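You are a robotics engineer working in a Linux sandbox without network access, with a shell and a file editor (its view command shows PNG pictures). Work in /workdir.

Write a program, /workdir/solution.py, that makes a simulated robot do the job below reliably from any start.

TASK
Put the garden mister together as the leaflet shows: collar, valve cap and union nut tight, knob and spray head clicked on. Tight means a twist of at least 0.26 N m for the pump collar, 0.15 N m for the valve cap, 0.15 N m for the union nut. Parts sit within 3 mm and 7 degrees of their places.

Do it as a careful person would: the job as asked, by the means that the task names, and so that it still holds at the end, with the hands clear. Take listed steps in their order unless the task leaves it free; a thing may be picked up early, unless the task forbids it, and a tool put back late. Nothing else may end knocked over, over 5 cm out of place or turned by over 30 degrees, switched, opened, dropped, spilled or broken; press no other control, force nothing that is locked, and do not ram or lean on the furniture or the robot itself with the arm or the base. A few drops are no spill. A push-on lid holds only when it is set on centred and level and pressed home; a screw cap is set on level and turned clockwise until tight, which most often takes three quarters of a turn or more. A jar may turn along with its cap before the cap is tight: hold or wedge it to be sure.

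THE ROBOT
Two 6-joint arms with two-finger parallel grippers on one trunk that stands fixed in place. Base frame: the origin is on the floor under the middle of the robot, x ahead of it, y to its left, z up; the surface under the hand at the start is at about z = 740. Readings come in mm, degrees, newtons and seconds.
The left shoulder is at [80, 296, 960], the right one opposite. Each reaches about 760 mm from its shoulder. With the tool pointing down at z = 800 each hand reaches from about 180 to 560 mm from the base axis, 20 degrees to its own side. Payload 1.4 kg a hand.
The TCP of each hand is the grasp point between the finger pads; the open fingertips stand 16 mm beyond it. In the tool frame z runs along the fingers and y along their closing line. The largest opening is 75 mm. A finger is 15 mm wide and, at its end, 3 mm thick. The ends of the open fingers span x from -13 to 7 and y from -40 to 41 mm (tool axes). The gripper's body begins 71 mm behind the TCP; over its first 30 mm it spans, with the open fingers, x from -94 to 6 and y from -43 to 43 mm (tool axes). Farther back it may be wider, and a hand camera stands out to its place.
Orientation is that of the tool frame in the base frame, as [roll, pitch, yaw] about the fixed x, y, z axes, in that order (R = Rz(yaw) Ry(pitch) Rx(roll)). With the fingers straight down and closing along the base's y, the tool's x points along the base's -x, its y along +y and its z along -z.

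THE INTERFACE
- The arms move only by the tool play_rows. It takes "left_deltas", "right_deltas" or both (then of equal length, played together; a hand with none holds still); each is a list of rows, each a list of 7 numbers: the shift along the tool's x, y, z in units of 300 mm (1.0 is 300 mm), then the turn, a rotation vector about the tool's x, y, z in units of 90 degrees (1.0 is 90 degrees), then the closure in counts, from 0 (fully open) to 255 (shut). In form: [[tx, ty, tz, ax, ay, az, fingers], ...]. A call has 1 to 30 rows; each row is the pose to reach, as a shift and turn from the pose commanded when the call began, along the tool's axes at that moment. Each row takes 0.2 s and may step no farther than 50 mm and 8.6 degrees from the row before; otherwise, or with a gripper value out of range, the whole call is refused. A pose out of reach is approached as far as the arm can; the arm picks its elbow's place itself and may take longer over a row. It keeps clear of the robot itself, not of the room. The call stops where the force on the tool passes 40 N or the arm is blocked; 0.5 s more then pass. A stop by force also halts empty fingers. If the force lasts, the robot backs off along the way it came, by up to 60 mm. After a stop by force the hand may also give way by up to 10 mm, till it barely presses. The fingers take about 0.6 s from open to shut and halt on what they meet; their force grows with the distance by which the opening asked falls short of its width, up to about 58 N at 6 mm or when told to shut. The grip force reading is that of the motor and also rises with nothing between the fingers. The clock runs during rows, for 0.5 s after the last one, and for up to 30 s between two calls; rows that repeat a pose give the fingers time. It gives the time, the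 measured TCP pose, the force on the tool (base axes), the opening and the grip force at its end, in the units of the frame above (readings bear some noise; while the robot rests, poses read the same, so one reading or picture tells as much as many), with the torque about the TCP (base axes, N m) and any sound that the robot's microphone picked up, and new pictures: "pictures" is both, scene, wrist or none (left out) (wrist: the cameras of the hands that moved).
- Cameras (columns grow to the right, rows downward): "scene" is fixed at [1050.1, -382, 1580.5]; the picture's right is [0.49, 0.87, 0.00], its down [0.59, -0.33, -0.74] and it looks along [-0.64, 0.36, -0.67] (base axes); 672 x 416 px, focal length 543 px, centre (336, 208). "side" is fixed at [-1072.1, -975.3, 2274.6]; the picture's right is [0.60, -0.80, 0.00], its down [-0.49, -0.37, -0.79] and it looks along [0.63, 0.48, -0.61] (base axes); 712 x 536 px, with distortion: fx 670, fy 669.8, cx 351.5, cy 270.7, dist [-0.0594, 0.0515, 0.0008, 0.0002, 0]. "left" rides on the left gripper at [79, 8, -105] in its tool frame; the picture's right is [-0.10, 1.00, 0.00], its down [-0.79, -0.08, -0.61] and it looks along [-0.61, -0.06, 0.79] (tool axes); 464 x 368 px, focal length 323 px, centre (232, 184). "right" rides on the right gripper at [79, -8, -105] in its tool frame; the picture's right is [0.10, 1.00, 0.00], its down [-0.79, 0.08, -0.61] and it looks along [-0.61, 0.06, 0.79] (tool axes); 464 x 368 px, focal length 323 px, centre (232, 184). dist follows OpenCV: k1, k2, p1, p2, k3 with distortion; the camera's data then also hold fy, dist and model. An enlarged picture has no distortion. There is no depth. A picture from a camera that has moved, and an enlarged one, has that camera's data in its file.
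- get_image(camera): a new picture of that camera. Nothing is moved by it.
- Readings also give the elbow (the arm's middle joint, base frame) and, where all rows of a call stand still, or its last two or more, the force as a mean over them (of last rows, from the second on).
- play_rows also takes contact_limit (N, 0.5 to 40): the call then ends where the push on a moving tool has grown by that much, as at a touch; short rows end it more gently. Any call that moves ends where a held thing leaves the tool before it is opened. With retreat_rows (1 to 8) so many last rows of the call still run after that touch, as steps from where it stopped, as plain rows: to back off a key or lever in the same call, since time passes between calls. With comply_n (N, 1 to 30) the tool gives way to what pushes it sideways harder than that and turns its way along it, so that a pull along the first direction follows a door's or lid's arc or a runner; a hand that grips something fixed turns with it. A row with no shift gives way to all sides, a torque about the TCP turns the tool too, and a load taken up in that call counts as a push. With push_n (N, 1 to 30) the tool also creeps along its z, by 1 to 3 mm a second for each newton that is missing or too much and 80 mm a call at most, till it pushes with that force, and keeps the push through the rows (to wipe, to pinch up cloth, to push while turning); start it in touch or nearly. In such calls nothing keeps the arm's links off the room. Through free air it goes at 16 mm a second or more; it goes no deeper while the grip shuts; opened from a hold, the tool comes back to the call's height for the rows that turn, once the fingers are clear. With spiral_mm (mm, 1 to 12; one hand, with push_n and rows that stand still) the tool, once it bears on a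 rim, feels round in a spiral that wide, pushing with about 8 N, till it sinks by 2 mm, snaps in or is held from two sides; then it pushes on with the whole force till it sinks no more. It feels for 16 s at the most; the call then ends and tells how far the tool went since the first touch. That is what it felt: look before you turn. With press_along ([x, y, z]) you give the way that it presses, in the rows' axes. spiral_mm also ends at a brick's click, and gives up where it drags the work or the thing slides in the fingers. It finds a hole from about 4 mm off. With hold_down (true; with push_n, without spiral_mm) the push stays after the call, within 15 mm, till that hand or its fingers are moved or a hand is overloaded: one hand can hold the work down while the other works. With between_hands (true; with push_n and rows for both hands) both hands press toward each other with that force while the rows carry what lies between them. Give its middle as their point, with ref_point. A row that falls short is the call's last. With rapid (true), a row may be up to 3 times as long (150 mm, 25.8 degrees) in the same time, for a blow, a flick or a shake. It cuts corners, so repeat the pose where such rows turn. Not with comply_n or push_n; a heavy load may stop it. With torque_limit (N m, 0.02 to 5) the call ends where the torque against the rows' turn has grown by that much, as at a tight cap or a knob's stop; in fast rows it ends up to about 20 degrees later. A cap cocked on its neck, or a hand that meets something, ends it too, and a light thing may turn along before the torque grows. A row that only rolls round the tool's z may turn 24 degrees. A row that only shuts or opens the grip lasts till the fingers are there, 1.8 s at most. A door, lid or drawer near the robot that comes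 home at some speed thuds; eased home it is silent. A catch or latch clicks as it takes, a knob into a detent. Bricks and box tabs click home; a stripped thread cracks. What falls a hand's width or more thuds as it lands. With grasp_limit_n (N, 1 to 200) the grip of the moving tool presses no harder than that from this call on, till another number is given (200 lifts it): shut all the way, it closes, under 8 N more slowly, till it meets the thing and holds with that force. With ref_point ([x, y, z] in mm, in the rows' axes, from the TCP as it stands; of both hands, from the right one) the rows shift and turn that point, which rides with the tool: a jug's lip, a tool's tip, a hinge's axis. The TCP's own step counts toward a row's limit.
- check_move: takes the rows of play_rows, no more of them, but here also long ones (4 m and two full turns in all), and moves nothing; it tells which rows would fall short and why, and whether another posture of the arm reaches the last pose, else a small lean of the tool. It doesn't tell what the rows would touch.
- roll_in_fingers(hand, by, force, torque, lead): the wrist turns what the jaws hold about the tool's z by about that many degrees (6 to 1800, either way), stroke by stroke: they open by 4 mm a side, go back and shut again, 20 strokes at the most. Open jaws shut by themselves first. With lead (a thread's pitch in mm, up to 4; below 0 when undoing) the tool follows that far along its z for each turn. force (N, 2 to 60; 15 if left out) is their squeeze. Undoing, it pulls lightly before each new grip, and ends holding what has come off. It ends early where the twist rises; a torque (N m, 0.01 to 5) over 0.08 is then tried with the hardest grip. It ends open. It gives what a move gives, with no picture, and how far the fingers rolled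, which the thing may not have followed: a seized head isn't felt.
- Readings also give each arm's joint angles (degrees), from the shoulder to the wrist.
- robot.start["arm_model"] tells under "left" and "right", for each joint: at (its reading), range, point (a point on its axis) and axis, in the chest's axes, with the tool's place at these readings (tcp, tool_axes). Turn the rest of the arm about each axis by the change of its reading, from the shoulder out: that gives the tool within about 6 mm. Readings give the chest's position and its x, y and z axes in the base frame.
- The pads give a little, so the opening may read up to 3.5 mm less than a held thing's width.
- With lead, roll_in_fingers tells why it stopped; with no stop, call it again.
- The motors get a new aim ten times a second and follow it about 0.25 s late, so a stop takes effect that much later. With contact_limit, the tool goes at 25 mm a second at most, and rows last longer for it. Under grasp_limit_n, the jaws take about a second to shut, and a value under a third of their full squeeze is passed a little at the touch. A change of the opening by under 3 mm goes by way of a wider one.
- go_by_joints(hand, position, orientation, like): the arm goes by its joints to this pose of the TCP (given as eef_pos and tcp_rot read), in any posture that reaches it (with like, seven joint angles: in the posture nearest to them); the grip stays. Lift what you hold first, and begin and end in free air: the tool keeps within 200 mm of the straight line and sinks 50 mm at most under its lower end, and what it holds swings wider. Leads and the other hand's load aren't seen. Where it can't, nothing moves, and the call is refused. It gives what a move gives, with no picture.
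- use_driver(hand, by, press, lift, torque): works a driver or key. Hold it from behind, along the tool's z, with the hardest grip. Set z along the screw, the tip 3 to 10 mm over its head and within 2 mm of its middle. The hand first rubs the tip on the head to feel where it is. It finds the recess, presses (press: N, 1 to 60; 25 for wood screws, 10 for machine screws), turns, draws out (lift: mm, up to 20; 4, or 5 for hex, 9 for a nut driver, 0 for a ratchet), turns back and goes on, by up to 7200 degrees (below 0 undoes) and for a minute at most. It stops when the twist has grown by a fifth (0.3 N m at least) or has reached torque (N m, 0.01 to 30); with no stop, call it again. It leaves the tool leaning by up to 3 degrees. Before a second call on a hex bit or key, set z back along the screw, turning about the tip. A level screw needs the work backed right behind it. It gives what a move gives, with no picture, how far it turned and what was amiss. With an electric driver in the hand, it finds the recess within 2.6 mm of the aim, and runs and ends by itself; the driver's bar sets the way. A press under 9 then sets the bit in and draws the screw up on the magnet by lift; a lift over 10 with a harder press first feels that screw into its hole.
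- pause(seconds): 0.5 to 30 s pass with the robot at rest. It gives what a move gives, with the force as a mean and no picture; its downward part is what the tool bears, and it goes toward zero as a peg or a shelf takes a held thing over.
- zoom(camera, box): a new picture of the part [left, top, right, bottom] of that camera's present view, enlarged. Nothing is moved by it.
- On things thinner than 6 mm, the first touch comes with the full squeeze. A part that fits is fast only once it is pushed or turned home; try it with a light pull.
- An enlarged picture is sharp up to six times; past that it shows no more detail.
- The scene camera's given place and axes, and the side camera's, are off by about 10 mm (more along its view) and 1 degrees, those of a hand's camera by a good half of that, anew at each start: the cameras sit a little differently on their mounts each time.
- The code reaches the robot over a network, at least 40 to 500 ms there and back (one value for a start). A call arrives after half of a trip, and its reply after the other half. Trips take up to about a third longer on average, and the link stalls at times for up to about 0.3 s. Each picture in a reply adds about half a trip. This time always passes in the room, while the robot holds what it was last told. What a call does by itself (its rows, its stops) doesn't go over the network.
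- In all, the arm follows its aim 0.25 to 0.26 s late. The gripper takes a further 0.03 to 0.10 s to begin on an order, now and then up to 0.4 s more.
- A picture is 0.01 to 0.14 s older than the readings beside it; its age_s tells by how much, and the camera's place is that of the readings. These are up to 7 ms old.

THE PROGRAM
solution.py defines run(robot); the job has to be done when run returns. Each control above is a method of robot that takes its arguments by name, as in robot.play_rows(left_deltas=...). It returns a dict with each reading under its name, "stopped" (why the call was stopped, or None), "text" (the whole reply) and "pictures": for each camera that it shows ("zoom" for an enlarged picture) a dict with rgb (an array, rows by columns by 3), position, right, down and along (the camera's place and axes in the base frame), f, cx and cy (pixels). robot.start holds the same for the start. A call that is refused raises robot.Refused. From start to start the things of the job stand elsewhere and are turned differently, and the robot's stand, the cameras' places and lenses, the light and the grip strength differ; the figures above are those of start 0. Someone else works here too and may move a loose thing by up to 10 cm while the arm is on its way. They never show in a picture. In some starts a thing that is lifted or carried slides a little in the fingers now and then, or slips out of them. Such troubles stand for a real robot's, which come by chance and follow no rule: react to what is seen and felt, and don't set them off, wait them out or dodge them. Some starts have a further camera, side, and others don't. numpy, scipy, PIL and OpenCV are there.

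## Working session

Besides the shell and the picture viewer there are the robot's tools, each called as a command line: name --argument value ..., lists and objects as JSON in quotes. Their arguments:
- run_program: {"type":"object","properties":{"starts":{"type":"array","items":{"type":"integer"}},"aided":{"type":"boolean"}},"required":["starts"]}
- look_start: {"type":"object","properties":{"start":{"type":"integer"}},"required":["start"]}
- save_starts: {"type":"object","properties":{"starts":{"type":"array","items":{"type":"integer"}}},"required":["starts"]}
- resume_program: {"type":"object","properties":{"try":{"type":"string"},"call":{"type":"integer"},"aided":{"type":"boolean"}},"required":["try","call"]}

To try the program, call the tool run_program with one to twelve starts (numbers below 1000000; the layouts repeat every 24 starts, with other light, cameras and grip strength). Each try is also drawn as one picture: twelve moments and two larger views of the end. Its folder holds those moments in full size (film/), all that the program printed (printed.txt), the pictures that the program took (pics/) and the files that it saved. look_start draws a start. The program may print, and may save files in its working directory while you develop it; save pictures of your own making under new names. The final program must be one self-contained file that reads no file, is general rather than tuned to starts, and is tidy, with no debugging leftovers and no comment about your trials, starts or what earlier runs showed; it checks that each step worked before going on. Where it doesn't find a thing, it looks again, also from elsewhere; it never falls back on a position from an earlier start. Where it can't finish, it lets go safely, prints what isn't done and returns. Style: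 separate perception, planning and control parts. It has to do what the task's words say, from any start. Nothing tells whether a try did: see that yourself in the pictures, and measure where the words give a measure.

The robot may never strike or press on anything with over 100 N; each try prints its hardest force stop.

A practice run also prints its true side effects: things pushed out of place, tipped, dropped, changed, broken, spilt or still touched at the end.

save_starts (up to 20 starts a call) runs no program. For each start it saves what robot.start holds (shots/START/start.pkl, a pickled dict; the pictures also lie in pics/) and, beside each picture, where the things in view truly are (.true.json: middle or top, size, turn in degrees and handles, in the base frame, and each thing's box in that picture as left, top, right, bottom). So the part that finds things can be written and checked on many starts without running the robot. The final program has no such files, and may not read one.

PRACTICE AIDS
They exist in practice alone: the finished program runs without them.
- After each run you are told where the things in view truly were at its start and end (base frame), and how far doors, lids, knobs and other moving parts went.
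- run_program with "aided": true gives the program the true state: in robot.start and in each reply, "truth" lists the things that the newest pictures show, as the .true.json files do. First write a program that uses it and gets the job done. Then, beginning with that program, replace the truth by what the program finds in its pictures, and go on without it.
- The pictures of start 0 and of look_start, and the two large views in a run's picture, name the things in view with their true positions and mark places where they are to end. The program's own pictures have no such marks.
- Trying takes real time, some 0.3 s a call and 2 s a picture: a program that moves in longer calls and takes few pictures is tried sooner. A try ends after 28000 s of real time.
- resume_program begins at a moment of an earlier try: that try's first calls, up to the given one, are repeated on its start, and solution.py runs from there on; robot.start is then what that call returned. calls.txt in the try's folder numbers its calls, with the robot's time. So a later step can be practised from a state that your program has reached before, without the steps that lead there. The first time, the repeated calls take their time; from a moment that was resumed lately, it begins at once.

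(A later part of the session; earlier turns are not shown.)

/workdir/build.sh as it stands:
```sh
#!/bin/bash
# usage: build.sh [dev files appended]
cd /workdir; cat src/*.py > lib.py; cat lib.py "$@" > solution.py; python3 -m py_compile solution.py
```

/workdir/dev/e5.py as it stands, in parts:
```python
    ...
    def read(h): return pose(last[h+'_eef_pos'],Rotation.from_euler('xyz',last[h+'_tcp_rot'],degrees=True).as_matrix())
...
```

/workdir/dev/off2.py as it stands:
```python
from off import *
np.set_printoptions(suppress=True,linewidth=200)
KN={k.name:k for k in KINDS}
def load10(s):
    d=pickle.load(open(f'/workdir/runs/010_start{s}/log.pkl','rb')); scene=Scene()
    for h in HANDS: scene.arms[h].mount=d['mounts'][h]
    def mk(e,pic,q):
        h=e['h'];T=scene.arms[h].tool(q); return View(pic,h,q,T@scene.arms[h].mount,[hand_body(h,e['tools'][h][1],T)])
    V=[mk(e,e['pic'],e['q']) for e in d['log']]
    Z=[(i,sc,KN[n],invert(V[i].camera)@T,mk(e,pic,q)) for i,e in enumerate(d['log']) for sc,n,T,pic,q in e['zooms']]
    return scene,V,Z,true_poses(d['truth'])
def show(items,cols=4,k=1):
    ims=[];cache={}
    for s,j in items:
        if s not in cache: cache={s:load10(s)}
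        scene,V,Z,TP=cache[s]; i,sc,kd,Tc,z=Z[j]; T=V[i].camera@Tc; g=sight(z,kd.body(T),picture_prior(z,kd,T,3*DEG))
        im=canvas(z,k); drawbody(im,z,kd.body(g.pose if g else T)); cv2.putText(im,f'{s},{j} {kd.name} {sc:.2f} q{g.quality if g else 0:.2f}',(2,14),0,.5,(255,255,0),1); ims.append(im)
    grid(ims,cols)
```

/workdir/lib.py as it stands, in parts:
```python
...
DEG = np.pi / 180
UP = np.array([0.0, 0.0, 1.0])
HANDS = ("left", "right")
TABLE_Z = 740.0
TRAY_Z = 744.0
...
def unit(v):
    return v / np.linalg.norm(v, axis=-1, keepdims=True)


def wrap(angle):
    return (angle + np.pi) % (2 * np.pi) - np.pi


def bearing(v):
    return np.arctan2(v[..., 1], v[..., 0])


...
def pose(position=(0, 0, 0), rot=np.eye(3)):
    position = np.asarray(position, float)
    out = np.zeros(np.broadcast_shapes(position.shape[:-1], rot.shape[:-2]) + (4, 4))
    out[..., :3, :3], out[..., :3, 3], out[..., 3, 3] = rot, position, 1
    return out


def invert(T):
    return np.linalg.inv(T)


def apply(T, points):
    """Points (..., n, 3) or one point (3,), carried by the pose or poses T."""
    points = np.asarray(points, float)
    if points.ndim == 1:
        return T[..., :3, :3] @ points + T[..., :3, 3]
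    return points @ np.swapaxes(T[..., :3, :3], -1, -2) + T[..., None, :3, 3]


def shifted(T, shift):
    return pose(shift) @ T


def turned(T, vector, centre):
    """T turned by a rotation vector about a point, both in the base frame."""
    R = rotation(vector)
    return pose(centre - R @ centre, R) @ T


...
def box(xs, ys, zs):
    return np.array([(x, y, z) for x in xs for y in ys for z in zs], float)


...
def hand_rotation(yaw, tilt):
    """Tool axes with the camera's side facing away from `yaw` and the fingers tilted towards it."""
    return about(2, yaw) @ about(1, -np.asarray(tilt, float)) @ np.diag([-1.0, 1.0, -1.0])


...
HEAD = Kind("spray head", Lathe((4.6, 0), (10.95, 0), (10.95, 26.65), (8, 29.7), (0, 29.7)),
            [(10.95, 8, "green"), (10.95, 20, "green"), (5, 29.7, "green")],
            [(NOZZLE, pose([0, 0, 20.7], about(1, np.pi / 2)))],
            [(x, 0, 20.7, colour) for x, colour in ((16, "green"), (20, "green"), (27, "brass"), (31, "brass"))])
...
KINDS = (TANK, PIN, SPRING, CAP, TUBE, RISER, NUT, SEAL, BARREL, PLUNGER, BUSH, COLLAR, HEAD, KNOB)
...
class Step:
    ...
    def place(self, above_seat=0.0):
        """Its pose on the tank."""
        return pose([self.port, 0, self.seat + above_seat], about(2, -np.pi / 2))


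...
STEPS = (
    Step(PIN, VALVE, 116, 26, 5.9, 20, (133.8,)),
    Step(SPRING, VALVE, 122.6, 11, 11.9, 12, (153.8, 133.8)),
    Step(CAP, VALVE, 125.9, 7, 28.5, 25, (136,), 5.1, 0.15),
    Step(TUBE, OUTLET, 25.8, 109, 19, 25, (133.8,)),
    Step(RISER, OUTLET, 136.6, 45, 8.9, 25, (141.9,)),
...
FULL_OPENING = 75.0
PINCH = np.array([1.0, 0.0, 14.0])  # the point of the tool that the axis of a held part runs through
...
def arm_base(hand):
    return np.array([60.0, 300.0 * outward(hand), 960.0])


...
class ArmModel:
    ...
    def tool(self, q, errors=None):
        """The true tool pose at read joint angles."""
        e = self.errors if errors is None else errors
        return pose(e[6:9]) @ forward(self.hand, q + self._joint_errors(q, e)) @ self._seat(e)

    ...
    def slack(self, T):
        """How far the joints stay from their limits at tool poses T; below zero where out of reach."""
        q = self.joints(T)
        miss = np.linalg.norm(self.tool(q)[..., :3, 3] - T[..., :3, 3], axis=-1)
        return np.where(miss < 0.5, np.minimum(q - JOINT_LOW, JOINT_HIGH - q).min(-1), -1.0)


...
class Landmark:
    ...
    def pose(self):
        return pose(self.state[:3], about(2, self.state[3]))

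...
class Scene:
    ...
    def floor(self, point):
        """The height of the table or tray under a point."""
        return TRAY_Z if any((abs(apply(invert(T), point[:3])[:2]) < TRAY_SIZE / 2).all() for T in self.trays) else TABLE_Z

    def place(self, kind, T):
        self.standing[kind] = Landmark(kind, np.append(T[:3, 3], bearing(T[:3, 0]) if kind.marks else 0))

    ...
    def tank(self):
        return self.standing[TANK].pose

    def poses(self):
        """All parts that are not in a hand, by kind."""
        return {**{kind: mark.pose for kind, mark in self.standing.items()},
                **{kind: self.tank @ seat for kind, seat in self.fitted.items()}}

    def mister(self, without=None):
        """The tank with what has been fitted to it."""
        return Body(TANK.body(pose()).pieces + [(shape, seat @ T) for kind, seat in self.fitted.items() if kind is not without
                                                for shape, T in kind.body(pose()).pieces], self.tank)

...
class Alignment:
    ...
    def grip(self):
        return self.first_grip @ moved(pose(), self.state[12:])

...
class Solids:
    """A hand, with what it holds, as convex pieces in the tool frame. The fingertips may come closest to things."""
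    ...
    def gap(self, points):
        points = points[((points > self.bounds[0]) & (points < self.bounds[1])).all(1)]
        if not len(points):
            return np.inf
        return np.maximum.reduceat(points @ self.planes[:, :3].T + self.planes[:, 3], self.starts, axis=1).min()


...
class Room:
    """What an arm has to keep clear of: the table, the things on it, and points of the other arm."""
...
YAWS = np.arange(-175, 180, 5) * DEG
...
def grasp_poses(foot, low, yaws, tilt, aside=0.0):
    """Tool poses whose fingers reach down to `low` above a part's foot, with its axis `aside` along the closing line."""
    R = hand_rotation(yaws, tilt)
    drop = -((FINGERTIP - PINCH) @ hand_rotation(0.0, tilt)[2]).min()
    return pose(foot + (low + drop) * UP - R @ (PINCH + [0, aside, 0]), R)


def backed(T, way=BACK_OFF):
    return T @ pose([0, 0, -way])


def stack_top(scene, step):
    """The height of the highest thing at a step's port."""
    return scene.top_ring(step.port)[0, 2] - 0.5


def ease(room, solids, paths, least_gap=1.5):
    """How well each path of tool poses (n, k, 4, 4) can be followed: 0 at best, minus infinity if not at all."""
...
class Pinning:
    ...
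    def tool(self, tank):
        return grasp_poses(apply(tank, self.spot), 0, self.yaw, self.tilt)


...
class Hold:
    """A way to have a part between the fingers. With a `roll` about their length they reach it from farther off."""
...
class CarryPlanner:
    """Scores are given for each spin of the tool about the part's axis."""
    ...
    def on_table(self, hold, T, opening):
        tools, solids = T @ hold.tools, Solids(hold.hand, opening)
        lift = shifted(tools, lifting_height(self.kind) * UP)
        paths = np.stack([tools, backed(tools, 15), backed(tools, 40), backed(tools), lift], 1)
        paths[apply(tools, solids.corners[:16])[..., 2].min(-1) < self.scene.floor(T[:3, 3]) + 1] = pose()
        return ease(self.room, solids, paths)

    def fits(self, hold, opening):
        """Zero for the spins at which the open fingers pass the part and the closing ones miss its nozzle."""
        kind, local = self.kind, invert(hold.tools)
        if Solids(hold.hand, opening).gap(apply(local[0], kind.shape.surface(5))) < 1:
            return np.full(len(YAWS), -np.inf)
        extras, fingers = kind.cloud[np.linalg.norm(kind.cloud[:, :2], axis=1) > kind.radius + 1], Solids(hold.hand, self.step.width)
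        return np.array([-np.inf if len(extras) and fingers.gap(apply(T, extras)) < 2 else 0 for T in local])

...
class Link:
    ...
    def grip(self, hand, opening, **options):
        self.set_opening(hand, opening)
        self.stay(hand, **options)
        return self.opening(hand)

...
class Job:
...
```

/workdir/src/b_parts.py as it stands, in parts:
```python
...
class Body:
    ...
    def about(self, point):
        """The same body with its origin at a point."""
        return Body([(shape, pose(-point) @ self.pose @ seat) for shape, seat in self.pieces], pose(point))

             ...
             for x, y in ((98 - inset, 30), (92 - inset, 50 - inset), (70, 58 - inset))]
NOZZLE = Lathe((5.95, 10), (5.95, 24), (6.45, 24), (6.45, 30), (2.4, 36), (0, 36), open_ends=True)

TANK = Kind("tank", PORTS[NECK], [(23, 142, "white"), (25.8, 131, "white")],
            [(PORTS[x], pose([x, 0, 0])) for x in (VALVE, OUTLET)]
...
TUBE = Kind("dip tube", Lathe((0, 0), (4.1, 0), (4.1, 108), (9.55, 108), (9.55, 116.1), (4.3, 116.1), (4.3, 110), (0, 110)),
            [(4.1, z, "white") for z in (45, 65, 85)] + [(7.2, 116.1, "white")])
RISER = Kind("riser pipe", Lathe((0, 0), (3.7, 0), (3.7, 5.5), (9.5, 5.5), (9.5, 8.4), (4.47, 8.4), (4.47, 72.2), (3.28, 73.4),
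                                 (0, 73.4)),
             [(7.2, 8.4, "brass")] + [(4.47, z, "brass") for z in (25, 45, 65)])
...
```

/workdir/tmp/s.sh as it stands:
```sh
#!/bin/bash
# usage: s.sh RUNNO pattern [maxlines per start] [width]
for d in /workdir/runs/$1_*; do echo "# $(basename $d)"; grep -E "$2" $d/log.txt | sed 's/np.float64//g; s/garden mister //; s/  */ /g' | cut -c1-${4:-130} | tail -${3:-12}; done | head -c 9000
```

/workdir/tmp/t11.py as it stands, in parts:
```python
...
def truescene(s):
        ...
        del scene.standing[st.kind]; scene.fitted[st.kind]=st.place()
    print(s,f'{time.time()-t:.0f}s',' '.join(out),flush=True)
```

```bash
cd /workdir/tmp; cat > t23.py <<'E'
from t11 import *
scene=truescene(1)
for st in STEPS[:-2]:
    del scene.standing[st.kind]; scene.fitted[st.kind]=st.place()
st=STEPS[-2]; T=scene.standing[HEAD].pose
print(T[:3,3],bearing(T[:3,0])/DEG,[ (np.linalg.norm((T[:3,3]-arm_base(h))[:2]),bearing(T[:3,3]-arm_base(h))/DEG) for h in HANDS])
print('leaflet',scene.leaflet[:3,3],bearing(scene.leaflet[:3,0])/DEG,[ (t[:3,3],bearing(t[:3,0])/DEG) for t in scene.trays])
P=CarryPlanner(scene,st)
for hand in HANDS:
  for low in (12,21.7):
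    for tilt in (45,50,55,60,65,70,75,80):
      o=[]
      for roll in (-48,-36,-24,-12,0,12,24,36,48):
        h=Hold(hand,tilt*DEG,low,0,roll*DEG); tools=T@h.tools
        sl=scene.arms[hand].slack(tools)
        a=P.on_table(h,T,46); f=P.fits(h,46)
        o.append(f'{(sl>DEG).sum()}/{np.isfinite(a).sum()}/{np.isfinite(a+f).sum()}')
      if any(x[0]!='0' for x in o): print(hand,low,tilt,o)
E
OMP_NUM_THREADS=1 python3 t23.py; ls ../shots | head -30
```

```text
[ 794.07860765 -288.98816353  740.        ] 119.99999999999996 [(np.float64(941.158041449739), np.float64(-38.74182399941705)), (np.float64(734.1611967058502), np.float64(0.859423539466455))]
leaflet [759.48521369  24.09609478 740.        ] -14.0 [(array([523., 339., 740.]), np.float64(1.0)), (array([ 523., -291.,  740.]), np.float64(-1.0))]
right 12 60 ['5/0/0', '1/0/0', '0/0/0', '0/0/0', '0/0/0', '0/0/0', '0/0/0', '2/0/0', '5/0/0']
right 12 65 ['8/0/0', '7/0/0', '6/0/0', '6/0/0', '6/0/0', '6/0/0', '7/0/0', '8/0/0', '9/0/0']
right 12 70 ['10/0/0', '10/0/0', '10/0/0', '9/0/0', '9/0/0', '10/0/0', '10/0/0', '10/0/0', '11/0/0']
right 12 75 ['12/0/0', '11/0/0', '12/0/0', '11/0/0', '11/0/0', '12/0/0', '11/0/0', '12/0/0', '11/0/0']
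right 12 80 ['12/0/0', '11/0/0', '12/0/0', '12/0/0', '12/0/0', '12/0/0', '12/0/0', '12/0/0', '12/0/0']
right 21.7 60 ['5/5/0', '2/1/0', '0/0/0', '0/0/0', '0/0/0', '0/0/0', '0/0/0', '3/0/0', '6/0/0']
right 21.7 65 ['9/2/0', '8/0/0', '8/0/0', '7/0/0', '7/0/0', '6/0/0', '7/0/0', '8/0/0', '9/0/0']
right 21.7 70 ['10/0/0', '11/0/0', '10/0/0', '10/0/0', '9/0/0', '10/0/0', '10/0/0', '10/0/0', '11/0/0']
right 21.7 75 ['12/0/0', '11/0/0', '12/0/0', '11/0/0', '11/0/0', '12/0/0', '11/0/0', '12/0/0', '12/0/0']
right 21.7 80 ['12/0/0', '13/0/0', '12/0/0', '12/0/0', '12/0/0', '12/0/0', '13/0/0', '12/0/0', '13/0/0']
0
1
10
11
2
3
4
5
6
7
8
9
```

```bash
cd /workdir/tmp; cat > t24.py <<'E'
from t11 import *
for s in range(12):
    scene=truescene(s); o=[]
    for k in KINDS[1:]:
        T=scene.standing[k].pose; r=min(np.linalg.norm((T[:3,3]-arm_base(h))[:2]) for h in HANDS)
        if scene.floor(T[:3,3])<742 or r>590: o.append(f"{k.name.split()[-1]}({T[0,3]:.0f},{T[1,3]:.0f}) r{r:.0f} {'T' if scene.floor(T[:3,3])>742 else 'bare'}"+(f' {bearing(T[:3,0])/DEG:.0f}' if k.marks else ''))
    print(s,'tank',scene.tank[:2,3].round(),round(bearing(scene.tank[:3,0])/DEG),'trays',[t[:2,3].round().tolist() for t in scene.trays],o)
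E
OMP_NUM_THREADS=1 python3 t24.py
```

```text
0 tank [464. 173.] 14 trays [[478.0, 411.0], [481.0, -228.0]] ['cap(366,29) r409 bare', 'pipe(521,-4) r548 bare', 'bush(649,89) r626 bare']
1 tank [578. -30.] -78 trays [[523.0, 339.0], [523.0, -291.0]] ['pin(419,-67) r428 bare', 'cap(365,12) r420 bare', 'pipe(438,121) r418 bare', 'nut(515,-487) r492 bare', 'seal(359,171) r326 bare', 'plunger(382,105) r376 bare', 'bush(598,500) r574 bare', 'head(794,-289) r734 bare 120', 'knob(476,191) r430 bare']
2 tank [530. -58.] -85 trays [[499.0, 291.0], [496.0, -345.0]] ['pin(368,-112) r361 bare', 'spring(394,-39) r424 bare', 'cap(687,-492) r656 bare', 'pipe(481,-190) r435 bare', 'barrel(443,474) r421 bare', 'bush(345,-40) r386 bare', 'collar(362,59) r386 bare', 'knob(314,328) r256 bare']
3 tank [486.  71.] 98 trays [[460.0, 444.0], [481.0, -252.0]] ['pin(359,157) r331 bare', 'cap(278,-261) r221 bare', 'nut(281,-60) r327 bare', 'seal(348,231) r296 bare', 'bush(307,34) r363 bare', 'knob(486,243) r430 bare']
4 tank [474.  68.] 52 trays [[466.0, 387.0], [439.0, -294.0]] ['spring(311,176) r280 bare', 'cap(471,-488) r452 bare', 'bush(277,102) r294 bare', 'head(527,-142) r493 bare 145', 'knob(390,535) r405 bare']
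5 tank [549. -12.] 74 trays [[460.0, 300.0], [475.0, -339.0]] ['pin(628,-507) r604 bare', 'spring(277,-271) r219 bare', 'cap(366,-51) r395 bare', 'bush(382,25) r424 bare']
   off dip tube
6 tank [562.  31.] -91 trays [[568.0, 417.0], [583.0, -234.0]] ['spring(400,-254) r343 bare', 'tube(681,-167) r635 T', 'seal(452,200) r404 bare', 'barrel(696,370) r639 T', 'plunger(669,-61) r654 bare']
7 tank [515.  20.] -172 trays [[496.0, 405.0], [490.0, -222.0]] ['spring(453,-414) r409 bare', 'pipe(316,-10) r387 bare', 'seal(340,66) r365 bare', 'barrel(600,219) r546 bare', 'plunger(309,197) r269 bare']
8 tank [511. -56.] -89 trays [[427.0, 279.0], [433.0, -396.0]] ['spring(276,25) r350 bare', 'pipe(359,16) r412 bare', 'nut(409,-14) r451 bare', 'bush(629,427) r583 bare', 'head(281,-79) r313 bare 11']
9 tank [526.  25.] -83 trays [[457.0, 423.0], [487.0, -264.0]] ['pin(299,-276) r240 bare', 'spring(307,194) r268 bare', 'nut(375,-74) r387 bare', 'barrel(541,240) r485 bare', 'plunger(393,196) r348 bare', 'bush(366,116) r357 bare', 'knob(522,570) r535 bare']
10 tank [456.  37.] 155 trays [[526.0, 363.0], [520.0, -306.0]] ['pin(514,-133) r484 bare', 'spring(373,-140) r351 bare', 'cap(664,-325) r605 T', 'pipe(457,-119) r436 bare', 'plunger(659,73) r640 bare', 'knob(784,338) r725 bare']
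11 tank [454.  80.] -93 trays [[487.0, 405.0], [466.0, -225.0]] ['cap(371,-395) r325 bare', 'pipe(351,-41) r390 bare', 'seal(330,177) r297 bare', 'plunger(565,242) r508 bare', 'bush(662,64) r647 bare', 'knob(306,270) r248 bare']
```

```bash
cd /workdir; ls runs/031_start5 | head -30; ls runs | tail -8; tmp/s.sh 031 "turned|screwed|SEAT" 40 170 | sed -n '/start5/,/start7/p' | head -50; grep -o '"name": "[^"]*"' -r runs/031_start5/pics/*.true.json 2>/dev/null | head -2
```

```text
calls.txt
ck_barrel.pkl
ck_bush.pkl
ck_cap.pkl
ck_collar.pkl
ck_nut.pkl
ck_pin.pkl
ck_pipe.pkl
ck_plunger.pkl
ck_seal.pkl
ck_spring.pkl
ck_survey.pkl
ck_tube.pkl
film
film.png
log.txt
ov
pics
printed.txt
solution.py
030_start2
030_start3
030_start5
030_start7
031_start2
031_start3
031_start5
031_start7
# 031_start5
[293] turned 100 [] pin [-0.2 1.2 14.3] ([598.0, 49.0, 876.0], [866.0, 887.0], 159.0, 0)
[318] turned 39 [-0.05, 0.15, 0.16, 0.28, 0.25, 0.28, 0.28, 0.28, 0.32, 0.26, 0.3] pin [-0.5 -0.2 15.5] ([610.0, 45.0, 876.0], [866.0, 887.0], 126.0, 0)
[323] SEAT valve cap 0.65/0.9 [ 0.6 -1.6 -0.8] true 0.20000000000000284 0 
[326] screwed 939.2643402805945
[366] SEAT dip tube 0.56/0.5 [ 1.2 -0.1 -0.2] true 0.1999999999999993 0 
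[416] SEAT riser pipe 0.77/1.0 [-0.2 0.3 0.2] true 0.4000000000000057 0 
[462] SEAT union nut 0.75/0.9 [ 0.1 -0.2 4.8] true 5.200000000000003 0 
[486] turned 114 [] pin [ 0.6 -0.4 13.7] ([541.0, -73.0, 883.0], [870.0, 895.0], 90.0, 0)
[497] turned 115 [] pin [-0.3 -0.6 14.3] ([542.0, -73.0, 882.0], [869.0, 895.0], -27.0, 0)
[510] turned 115 [] pin [-0.3 0.3 14. ] ([543.0, -74.0, 881.0], [869.0, 894.0], -143.0, 0)
[521] turned 115 [] pin [ 0.1 0.6 13.7] ([543.0, -74.0, 881.0], [868.0, 893.0], 101.0, 0)
[533] turned 115 [] pin [-0.1 -0.7 13.5] ([543.0, -74.0, 880.0], [867.0, 893.0], -14.0, 0)
[550] turned 115 [] pin [-0.5 -0.1 14. ] ([546.0, -75.0, 879.0], [867.0, 892.0], -129.0, 0)
[561] turned 115 [] pin [-0.5 0.1 14. ] ([546.0, -75.0, 879.0], [866.0, 891.0], 117.0, 0)
[577] turned 105 [-0.12, 0.21, 0.46] pin [ 0.3 -0.4 15.8] ([546.0, -74.0, 878.0], [866.0, 891.0], 12.0, 0)
[582] SEAT union nut 0.74/0.9 [-0.3 -0.6 -0.4] true 0.20000000000000284 0 
[585] screwed 908.6400929917468
[626] SEAT neck seal 0.49/0.9 [-0.7 -2.4 0. ] true -1.4000000000000057 4 
[678] SEAT pump barrel 0.76/0.6 [-1.1 -1.3 -0.3] true -0.3999999999999986 0 
[710] SEAT pump plunger 0.58/0.3 [-0.3 -0.1 -1.5] true -0.5 0 
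[747] SEAT guide bush 0.59/0.7 [ 0.1 -1.1 -0.6] true -0.5999999999999943 0 
[777] SEAT pump collar 0.78/0.7 [-0.4 -1.5 7.8] true 8.0 0 
[802] turned 61 [] pin [ 0.2 0.5 13. ] ([576.0, -13.0, 894.0], [879.0, 909.0], -95.0, 0)
[813] turned 60 [] pin [-0.4 0.1 12.8] ([576.0, -13.0, 893.0], [878.0, 908.0], -156.0, 0)
[823] turned 60 [] pin [ 0.2 -0.2 14.4] ([576.0, -13.0, 893.0], [878.0, 908.0], 144.0, 0)
[836] turned 60 [] pin [-0.4 0.2 14. ] ([576.0, -13.0, 892.0], [877.0, 907.0], 84.0, 0)
[849] turned 61 [] pin [-1.2 0.1 14.6] ([576.0, -13.0, 892.0], [877.0, 907.0], 22.0, 0)
[861] turned 60 [] pin [-0.4 1.9 13.3] ([576.0, -12.0, 891.0], [876.0, 906.0], -38.0, 0)
[872] turned 60 [] pin [-1.1 0.2 14.1] ([576.0, -12.0, 891.0], [876.0, 906.0], -98.0, 0)
[884] turned 60 [] pin [-0.9 1. 12.8] ([576.0, -11.0, 890.0], [875.0, 905.0], -159.0, 0)
[894] turned 60 [] pin [-0.5 -0.5 13.6] ([577.0, -11.0, 890.0], [875.0, 905.0], 141.0, 0)
[904] turned 60 [] pin [-0.1 0.7 13.1] ([577.0, -11.0, 889.0], [874.0, 904.0], 80.0, 0)
[915] turned 60 [] pin [-0.6 0. 12.7] ([577.0, -11.0, 889.0], [874.0, 904.0], 20.0, 0)
[926] turned 60 [] pin [ 0.2 -0.1 14.2] ([577.0, -11.0, 888.0], [873.0, 903.0], -41.0, 0)
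[936] turned 60 [] pin [-0.8 0.5 13.7] ([577.0, -10.0, 888.0], [873.0, 903.0], -101.0, 0)
[947] turned 60 [] pin [-1. -0.6 14.3] ([577.0, -10.0, 887.0], [872.0, 902.0], -161.0, 0)
[959] turned 60 [] pin [ 0.1 -0.8 13.7] ([577.0, -10.0, 887.0], [872.0, 902.0], 139.0, 0)
[990] turned 52 [-0.01, 0.2, 0.23, 0.44, 0.3, 0.33, 0.31, 0.35, 0.27, 0.29, 0.32, 0.32, 0.36, 0.35, 0.41, 0.41, 0.44, 0.46, 0.43, 0.48] pin [-4.3 -1.8 13.6] ([594.0, -17.
[995] SEAT pump collar 0.38/1.0 None true 0.0 0 
[998] screwed 955.0215238631646
# 031_start7
```

```bash
cd /workdir
cat > src/i_carry.py <<'E'


# ======================================================================================
# Planning: how to carry a part to the mister, if need be by way of the table
# ======================================================================================

SPINS = pose(np.zeros((len(YAWS), 3)), about(2, YAWS))
PUTTING_SPOTS = box(np.arange(320, 621, 20), np.arange(-480, 481, 20), (0,))
UPRIGHT_TILTS, LYING_TILTS, FAR_TILTS = range(0, 76, 5), range(60, 121, 10), range(50, 71, 5)


@dataclass(eq=False)
class Hold:
    """A way to have a part between the fingers: tool poses in the part's axes, all around it."""

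    hand: str
    tools: np.ndarray
    width: float
    cost: float = 0.0


@lru_cache(maxsize=None)
def body_holds(step, low, tilts, roll=0):
    """Holds across a part's round shape. With a roll about their length, the fingers reach it from farther off."""
    rolled = turned(pose(), roll * DEG * UP, PINCH)
    return [Hold(hand, SPINS @ grasp_poses(np.zeros(3), low, 0, tilt * DEG, aside) @ rolled, step.width, tilt / 30 + abs(roll) / 12)
            for tilt in tilts for hand in HANDS for aside in {step.wall, -step.wall}]


def nozzle_holds(tilts):
    """Holds across the spray head's nozzle."""
    for tilt in tilts:
        along = hand_rotation(YAWS, tilt * DEG)[..., 2]
        for side in (-1, 1):
            closing = side * unit(np.cross(along, [1, 0, 0]))
            R = np.stack([np.cross(closing, along), closing, along], -1)
            yield from (Hold(hand, pose(NOZZLE_MIDDLE - R @ (PINCH - 3 * UP), R), 12.5, tilt / 30 + 2) for hand in HANDS)


@dataclass
class Taking:
    """How to take a loose part, and whether it can go to the mister in that grip."""

    hand: str
    tool: np.ndarray  # in the part's axes
    width: float
    opening: float
    score: float
    final: bool


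@dataclass
class Load:
    """A part in a hand."""

    kind: Kind
    grip: np.ndarray  # its pose in the tool's axes
    width: float
    final: bool


def lifting_height(scene, step, T):
    """How far a part at T has to rise to come free of its socket or of the mister."""
    if T[2, 3] > TRAY_Z + 15:
        return TABLE_Z + stack_top(scene, step) + 25 - T[2, 3]
    return 45 if step.kind is TUBE else 30


class CarryPlanner:
    """Scores are given for each of a hold's tool poses."""

    def __init__(self, scene, step):
        self.scene, self.step, self.kind, self.room = scene, step, step.kind, Room(scene, without=[step.kind])
        self.seat = scene.tank @ step.place(step.rest * bool(step.twist))
        self.mister_scores = {}

    def on_mister(self, hold):
        if hold not in self.mister_scores:
            tools, rise = self.seat @ hold.tools, lifting_height(self.scene, self.step, self.seat) * UP
            paths = np.stack([tools, shifted(tools, rise / 2), shifted(tools, rise), backed(tools, 20), backed(tools)], 1)
            self.mister_scores[hold] = ease(self.room, Solids(hold.hand, hold.width + 9), paths)
        return self.mister_scores[hold]

    def on_table(self, hold, T, opening):
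        tools, solids = T @ hold.tools, Solids(hold.hand, opening)
        lift = shifted(tools, lifting_height(self.scene, self.step, T) * UP)
        paths = np.stack([tools, backed(tools, 15), backed(tools, 40), backed(tools), lift], 1)
        paths[apply(tools, solids.corners[:16])[..., 2].min(-1) < self.scene.floor(T[:3, 3]) + 1] = pose()
        return ease(self.room, solids, paths)

    def fits(self, hold, opening, index):
        """Whether the open fingers pass the part and the closing ones meet it only where they should."""
        points = apply(invert(hold.tools[index]), self.kind.cloud)
        return Solids(hold.hand, opening).gap(points) > 1 and not (
            self.kind.marks and Solids(hold.hand, hold.width + 2).gap(points) < 0)

    def takings(self, hold, T):
        """The openings with which a part at T can be taken, each with its scores."""
        for room, cost in ((16, 0), (9, 0.7)):
            opening = min(hold.width + room, FULL_OPENING)
            scores = self.on_table(hold, T, opening) - cost - hold.cost
            for i in np.flatnonzero(np.isfinite(scores)):
                scores[i] = scores[i] if self.fits(hold, opening, i) else -np.inf
            if np.isfinite(scores).any():
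                yield opening, scores
                if scores.max() > -hold.cost - 0.7:
                    return

    def best_taking(self, holds, T, final):
        best = None
        for hold in sorted(holds, key=lambda hold: hold.cost):
            if best and best.score > -hold.cost:
                break
            onward = self.on_mister(hold) if final else np.zeros(1)
            for opening, scores in self.takings(hold, T) if np.isfinite(onward).any() else ():
                scores = scores + (onward if self.kind.marks else onward.max())
                if scores.max() > (best.score if best else -np.inf):
                    best = Taking(hold.hand, hold.tools[scores.argmax()], hold.width, opening, scores.max(), final)
        return best

    def direct(self, T):
        """The best way to take a part at T that also serves on the mister, or None."""
        return self.best_taking(body_holds(self.step, self.step.low, UPRIGHT_TILTS if T[2, 2] > 0.9 else LYING_TILTS), T, True)

    def anyhow(self, T):
        """The best way to take a part at T at all, or None."""
        step, high = self.step, max(self.step.low, self.kind.height - 8)
        tilts = UPRIGHT_TILTS if T[2, 2] > 0.9 else LYING_TILTS
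        level = [hold for low in {step.low, high} for hold in body_holds(step, low, tilts)]
        far = [hold for roll in range(-60, 61, 12) for hold in body_holds(step, high, FAR_TILTS, roll)]
        return self.best_taking(level, T, False) or self.best_taking(
            far + list(nozzle_holds(FAR_TILTS) if self.kind is HEAD else ()), T, False)

    def placing(self, hand, load):
        """The pose on the mister to which a held part is best brought, or None."""
        hold = Hold(hand, (SPINS if not self.kind.marks else pose()[None]) @ invert(load.grip), load.width)
        scores = self.on_mister(hold)
        return self.seat @ hold.tools[scores.argmax()] @ load.grip if np.isfinite(scores).any() else None

    def spots(self, hand):
        """A few free places on the table: in easy reach of that hand, and of both."""
        spots = PUTTING_SPOTS + np.outer([self.scene.floor(spot) for spot in PUTTING_SPOTS], UP)
        free = cKDTree(self.room.points[:, :2]).query(spots[:, :2])[0] - self.kind.radius
        found = []
        for hands, reach in (([hand], 470), ([hand], 570), (HANDS, 470), ([hand], 370), (HANDS, 570), ([hand], 630)):
            off = np.max([abs(np.linalg.norm((spots - arm_base(h))[:, :2], axis=1) - reach) for h in hands], 0)
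            found.append((np.minimum(free, 70) - 0.3 * off - 1000 * (free < 14)).argmax())
        return [pose(spots[i]) for i in dict.fromkeys(found) if free[i] >= 14]

    def putting_down(self, hand, load):
        """The pose on the table to which a held part is best brought for a new grip, or None."""
        hold, options = Hold(hand, SPINS @ invert(load.grip), load.width), []
        for spot in self.spots(hand):
            scores = self.on_table(hold, spot, min(load.width + 12, FULL_OPENING))
            while np.isfinite(scores).any():
                i = scores.argmax()
                options.append((scores[i], spot @ SPINS[i]))
                scores[abs(wrap(YAWS - YAWS[i])) < (28 * DEG if self.kind.marks else np.inf)] = -np.inf
        best_total, best = -np.inf, None
        for score, T in sorted(options, key=lambda option: -option[0])[:24]:
            if score - 1 > best_total:
                onward = self.direct(T)
                total = score + (onward.score if onward else -50)
                best_total, best = (total, T) if total > best_total else (best_total, best)
        return best


def plan_taking(scene, step, choosy):
    """How to take a loose part, or None. If choosy, a part that stands well is rather put down once than carried awkwardly."""
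    planner, T = CarryPlanner(scene, step), scene.standing[step.kind].pose
    direct = planner.direct(T)
    if direct and (direct.score > -4.5 or not choosy or step.kind in (TUBE, RISER)):
        return direct
    relay = planner.anyhow(T)
    return relay if relay and (not direct or relay.score > direct.score + 2.5) else direct
E
python3 - <<'E'
import re
p='/workdir/src/b_parts.py'; s=open(p).read()
s=s.replace('''(0, 36), open_ends=True)
''','''(0, 36), open_ends=True)
NOZZLE_MIDDLE = np.array([23, 0, 20.7])
''')
open(p,'w').write(s)
E
cat > tmp/t22.py <<'E'
from t11 import *
for s in map(int,sys.argv[1:]):
    scene=truescene(s); out=[]; t=time.time()
    for st in STEPS:
        for leg in range(3):
            t1=time.time(); c=plan_taking(scene,st,not leg); nm=st.kind.name.split()[-1][:4]
            if not c: out.append(nm+':NONE'); break
            tilt=np.arccos(-c.tool[2,2])/DEG; roll=np.arcsin(c.tool[2,1])/DEG
            load=Load(st.kind,invert(c.tool),c.width,c.final); P=CarryPlanner(scene,st)
            goal=P.placing(c.hand,load) if c.final else P.putting_down(c.hand,load)
            if goal is None: out.append(nm+':NOGOAL'); break
            if c.score<-3.5 or not c.final or leg: out.append(f"{nm}:{c.hand[0]}{tilt:.0f}"+(f'r{roll:.0f}w{c.width}' if abs(roll)>1 else '')+f' {c.score:.1f}'+('' if c.final else f'->{goal[:2,3].round()} {time.time()-t1:.0f}s'))
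            if c.final: break
            scene.place(st.kind,goal)
        del scene.standing[st.kind]; scene.fitted[st.kind]=st.place()
    print(s,f'{time.time()-t:.0f}s',' | '.join(out),flush=True)
E
./build.sh; cd tmp; export OMP_NUM_THREADS=1 OPENBLAS_NUM_THREADS=1; (timeout 560 python3 t22.py 1 0 4 2 3 5 > a.out 2>&1 &) ; timeout 560 python3 t22.py 10 8 11 6 7 9 > b.out 2>&1; sleep 5; cat a.out b.out
```

```text
1 36s coll:l50 -4.4 | head:r55r49w12.5 -4.7->[440. 100.] 13s | head:l45 -1.5
0 56s spri:r0 -0.0->[440. -20.] 7s | spri:l20 -3.0 | head:r0 -0.0->[420.   0.] 21s | head:l20 -0.8
4 46s head:r0 -0.1->[ 360. -260.] 24s | head:r30 -1.3
2 21s 
3 30s spri:r0 -0.8->[380. -40.] 8s | spri:l20 -3.1
10 61s head:r10 -0.4->[360. -80.] 21s | head:r35 -1.6 | knob:l60r31w40 -6.2->[460. 340.] 6s | knob:l25 -0.9
8 43s head:r0 -0.0->[340. -60.] 16s | head:l35 -1.2
11 34s head:r25 -0.8->[320. -20.] 11s | head:l25 -0.9
   off dip tube
6 16s spri:r40 -3.5 | nut:r0 -0.0->[340. -60.] 3s | nut:l35 -1.2
7 22s 
9 21s head:r45 -3.5
```

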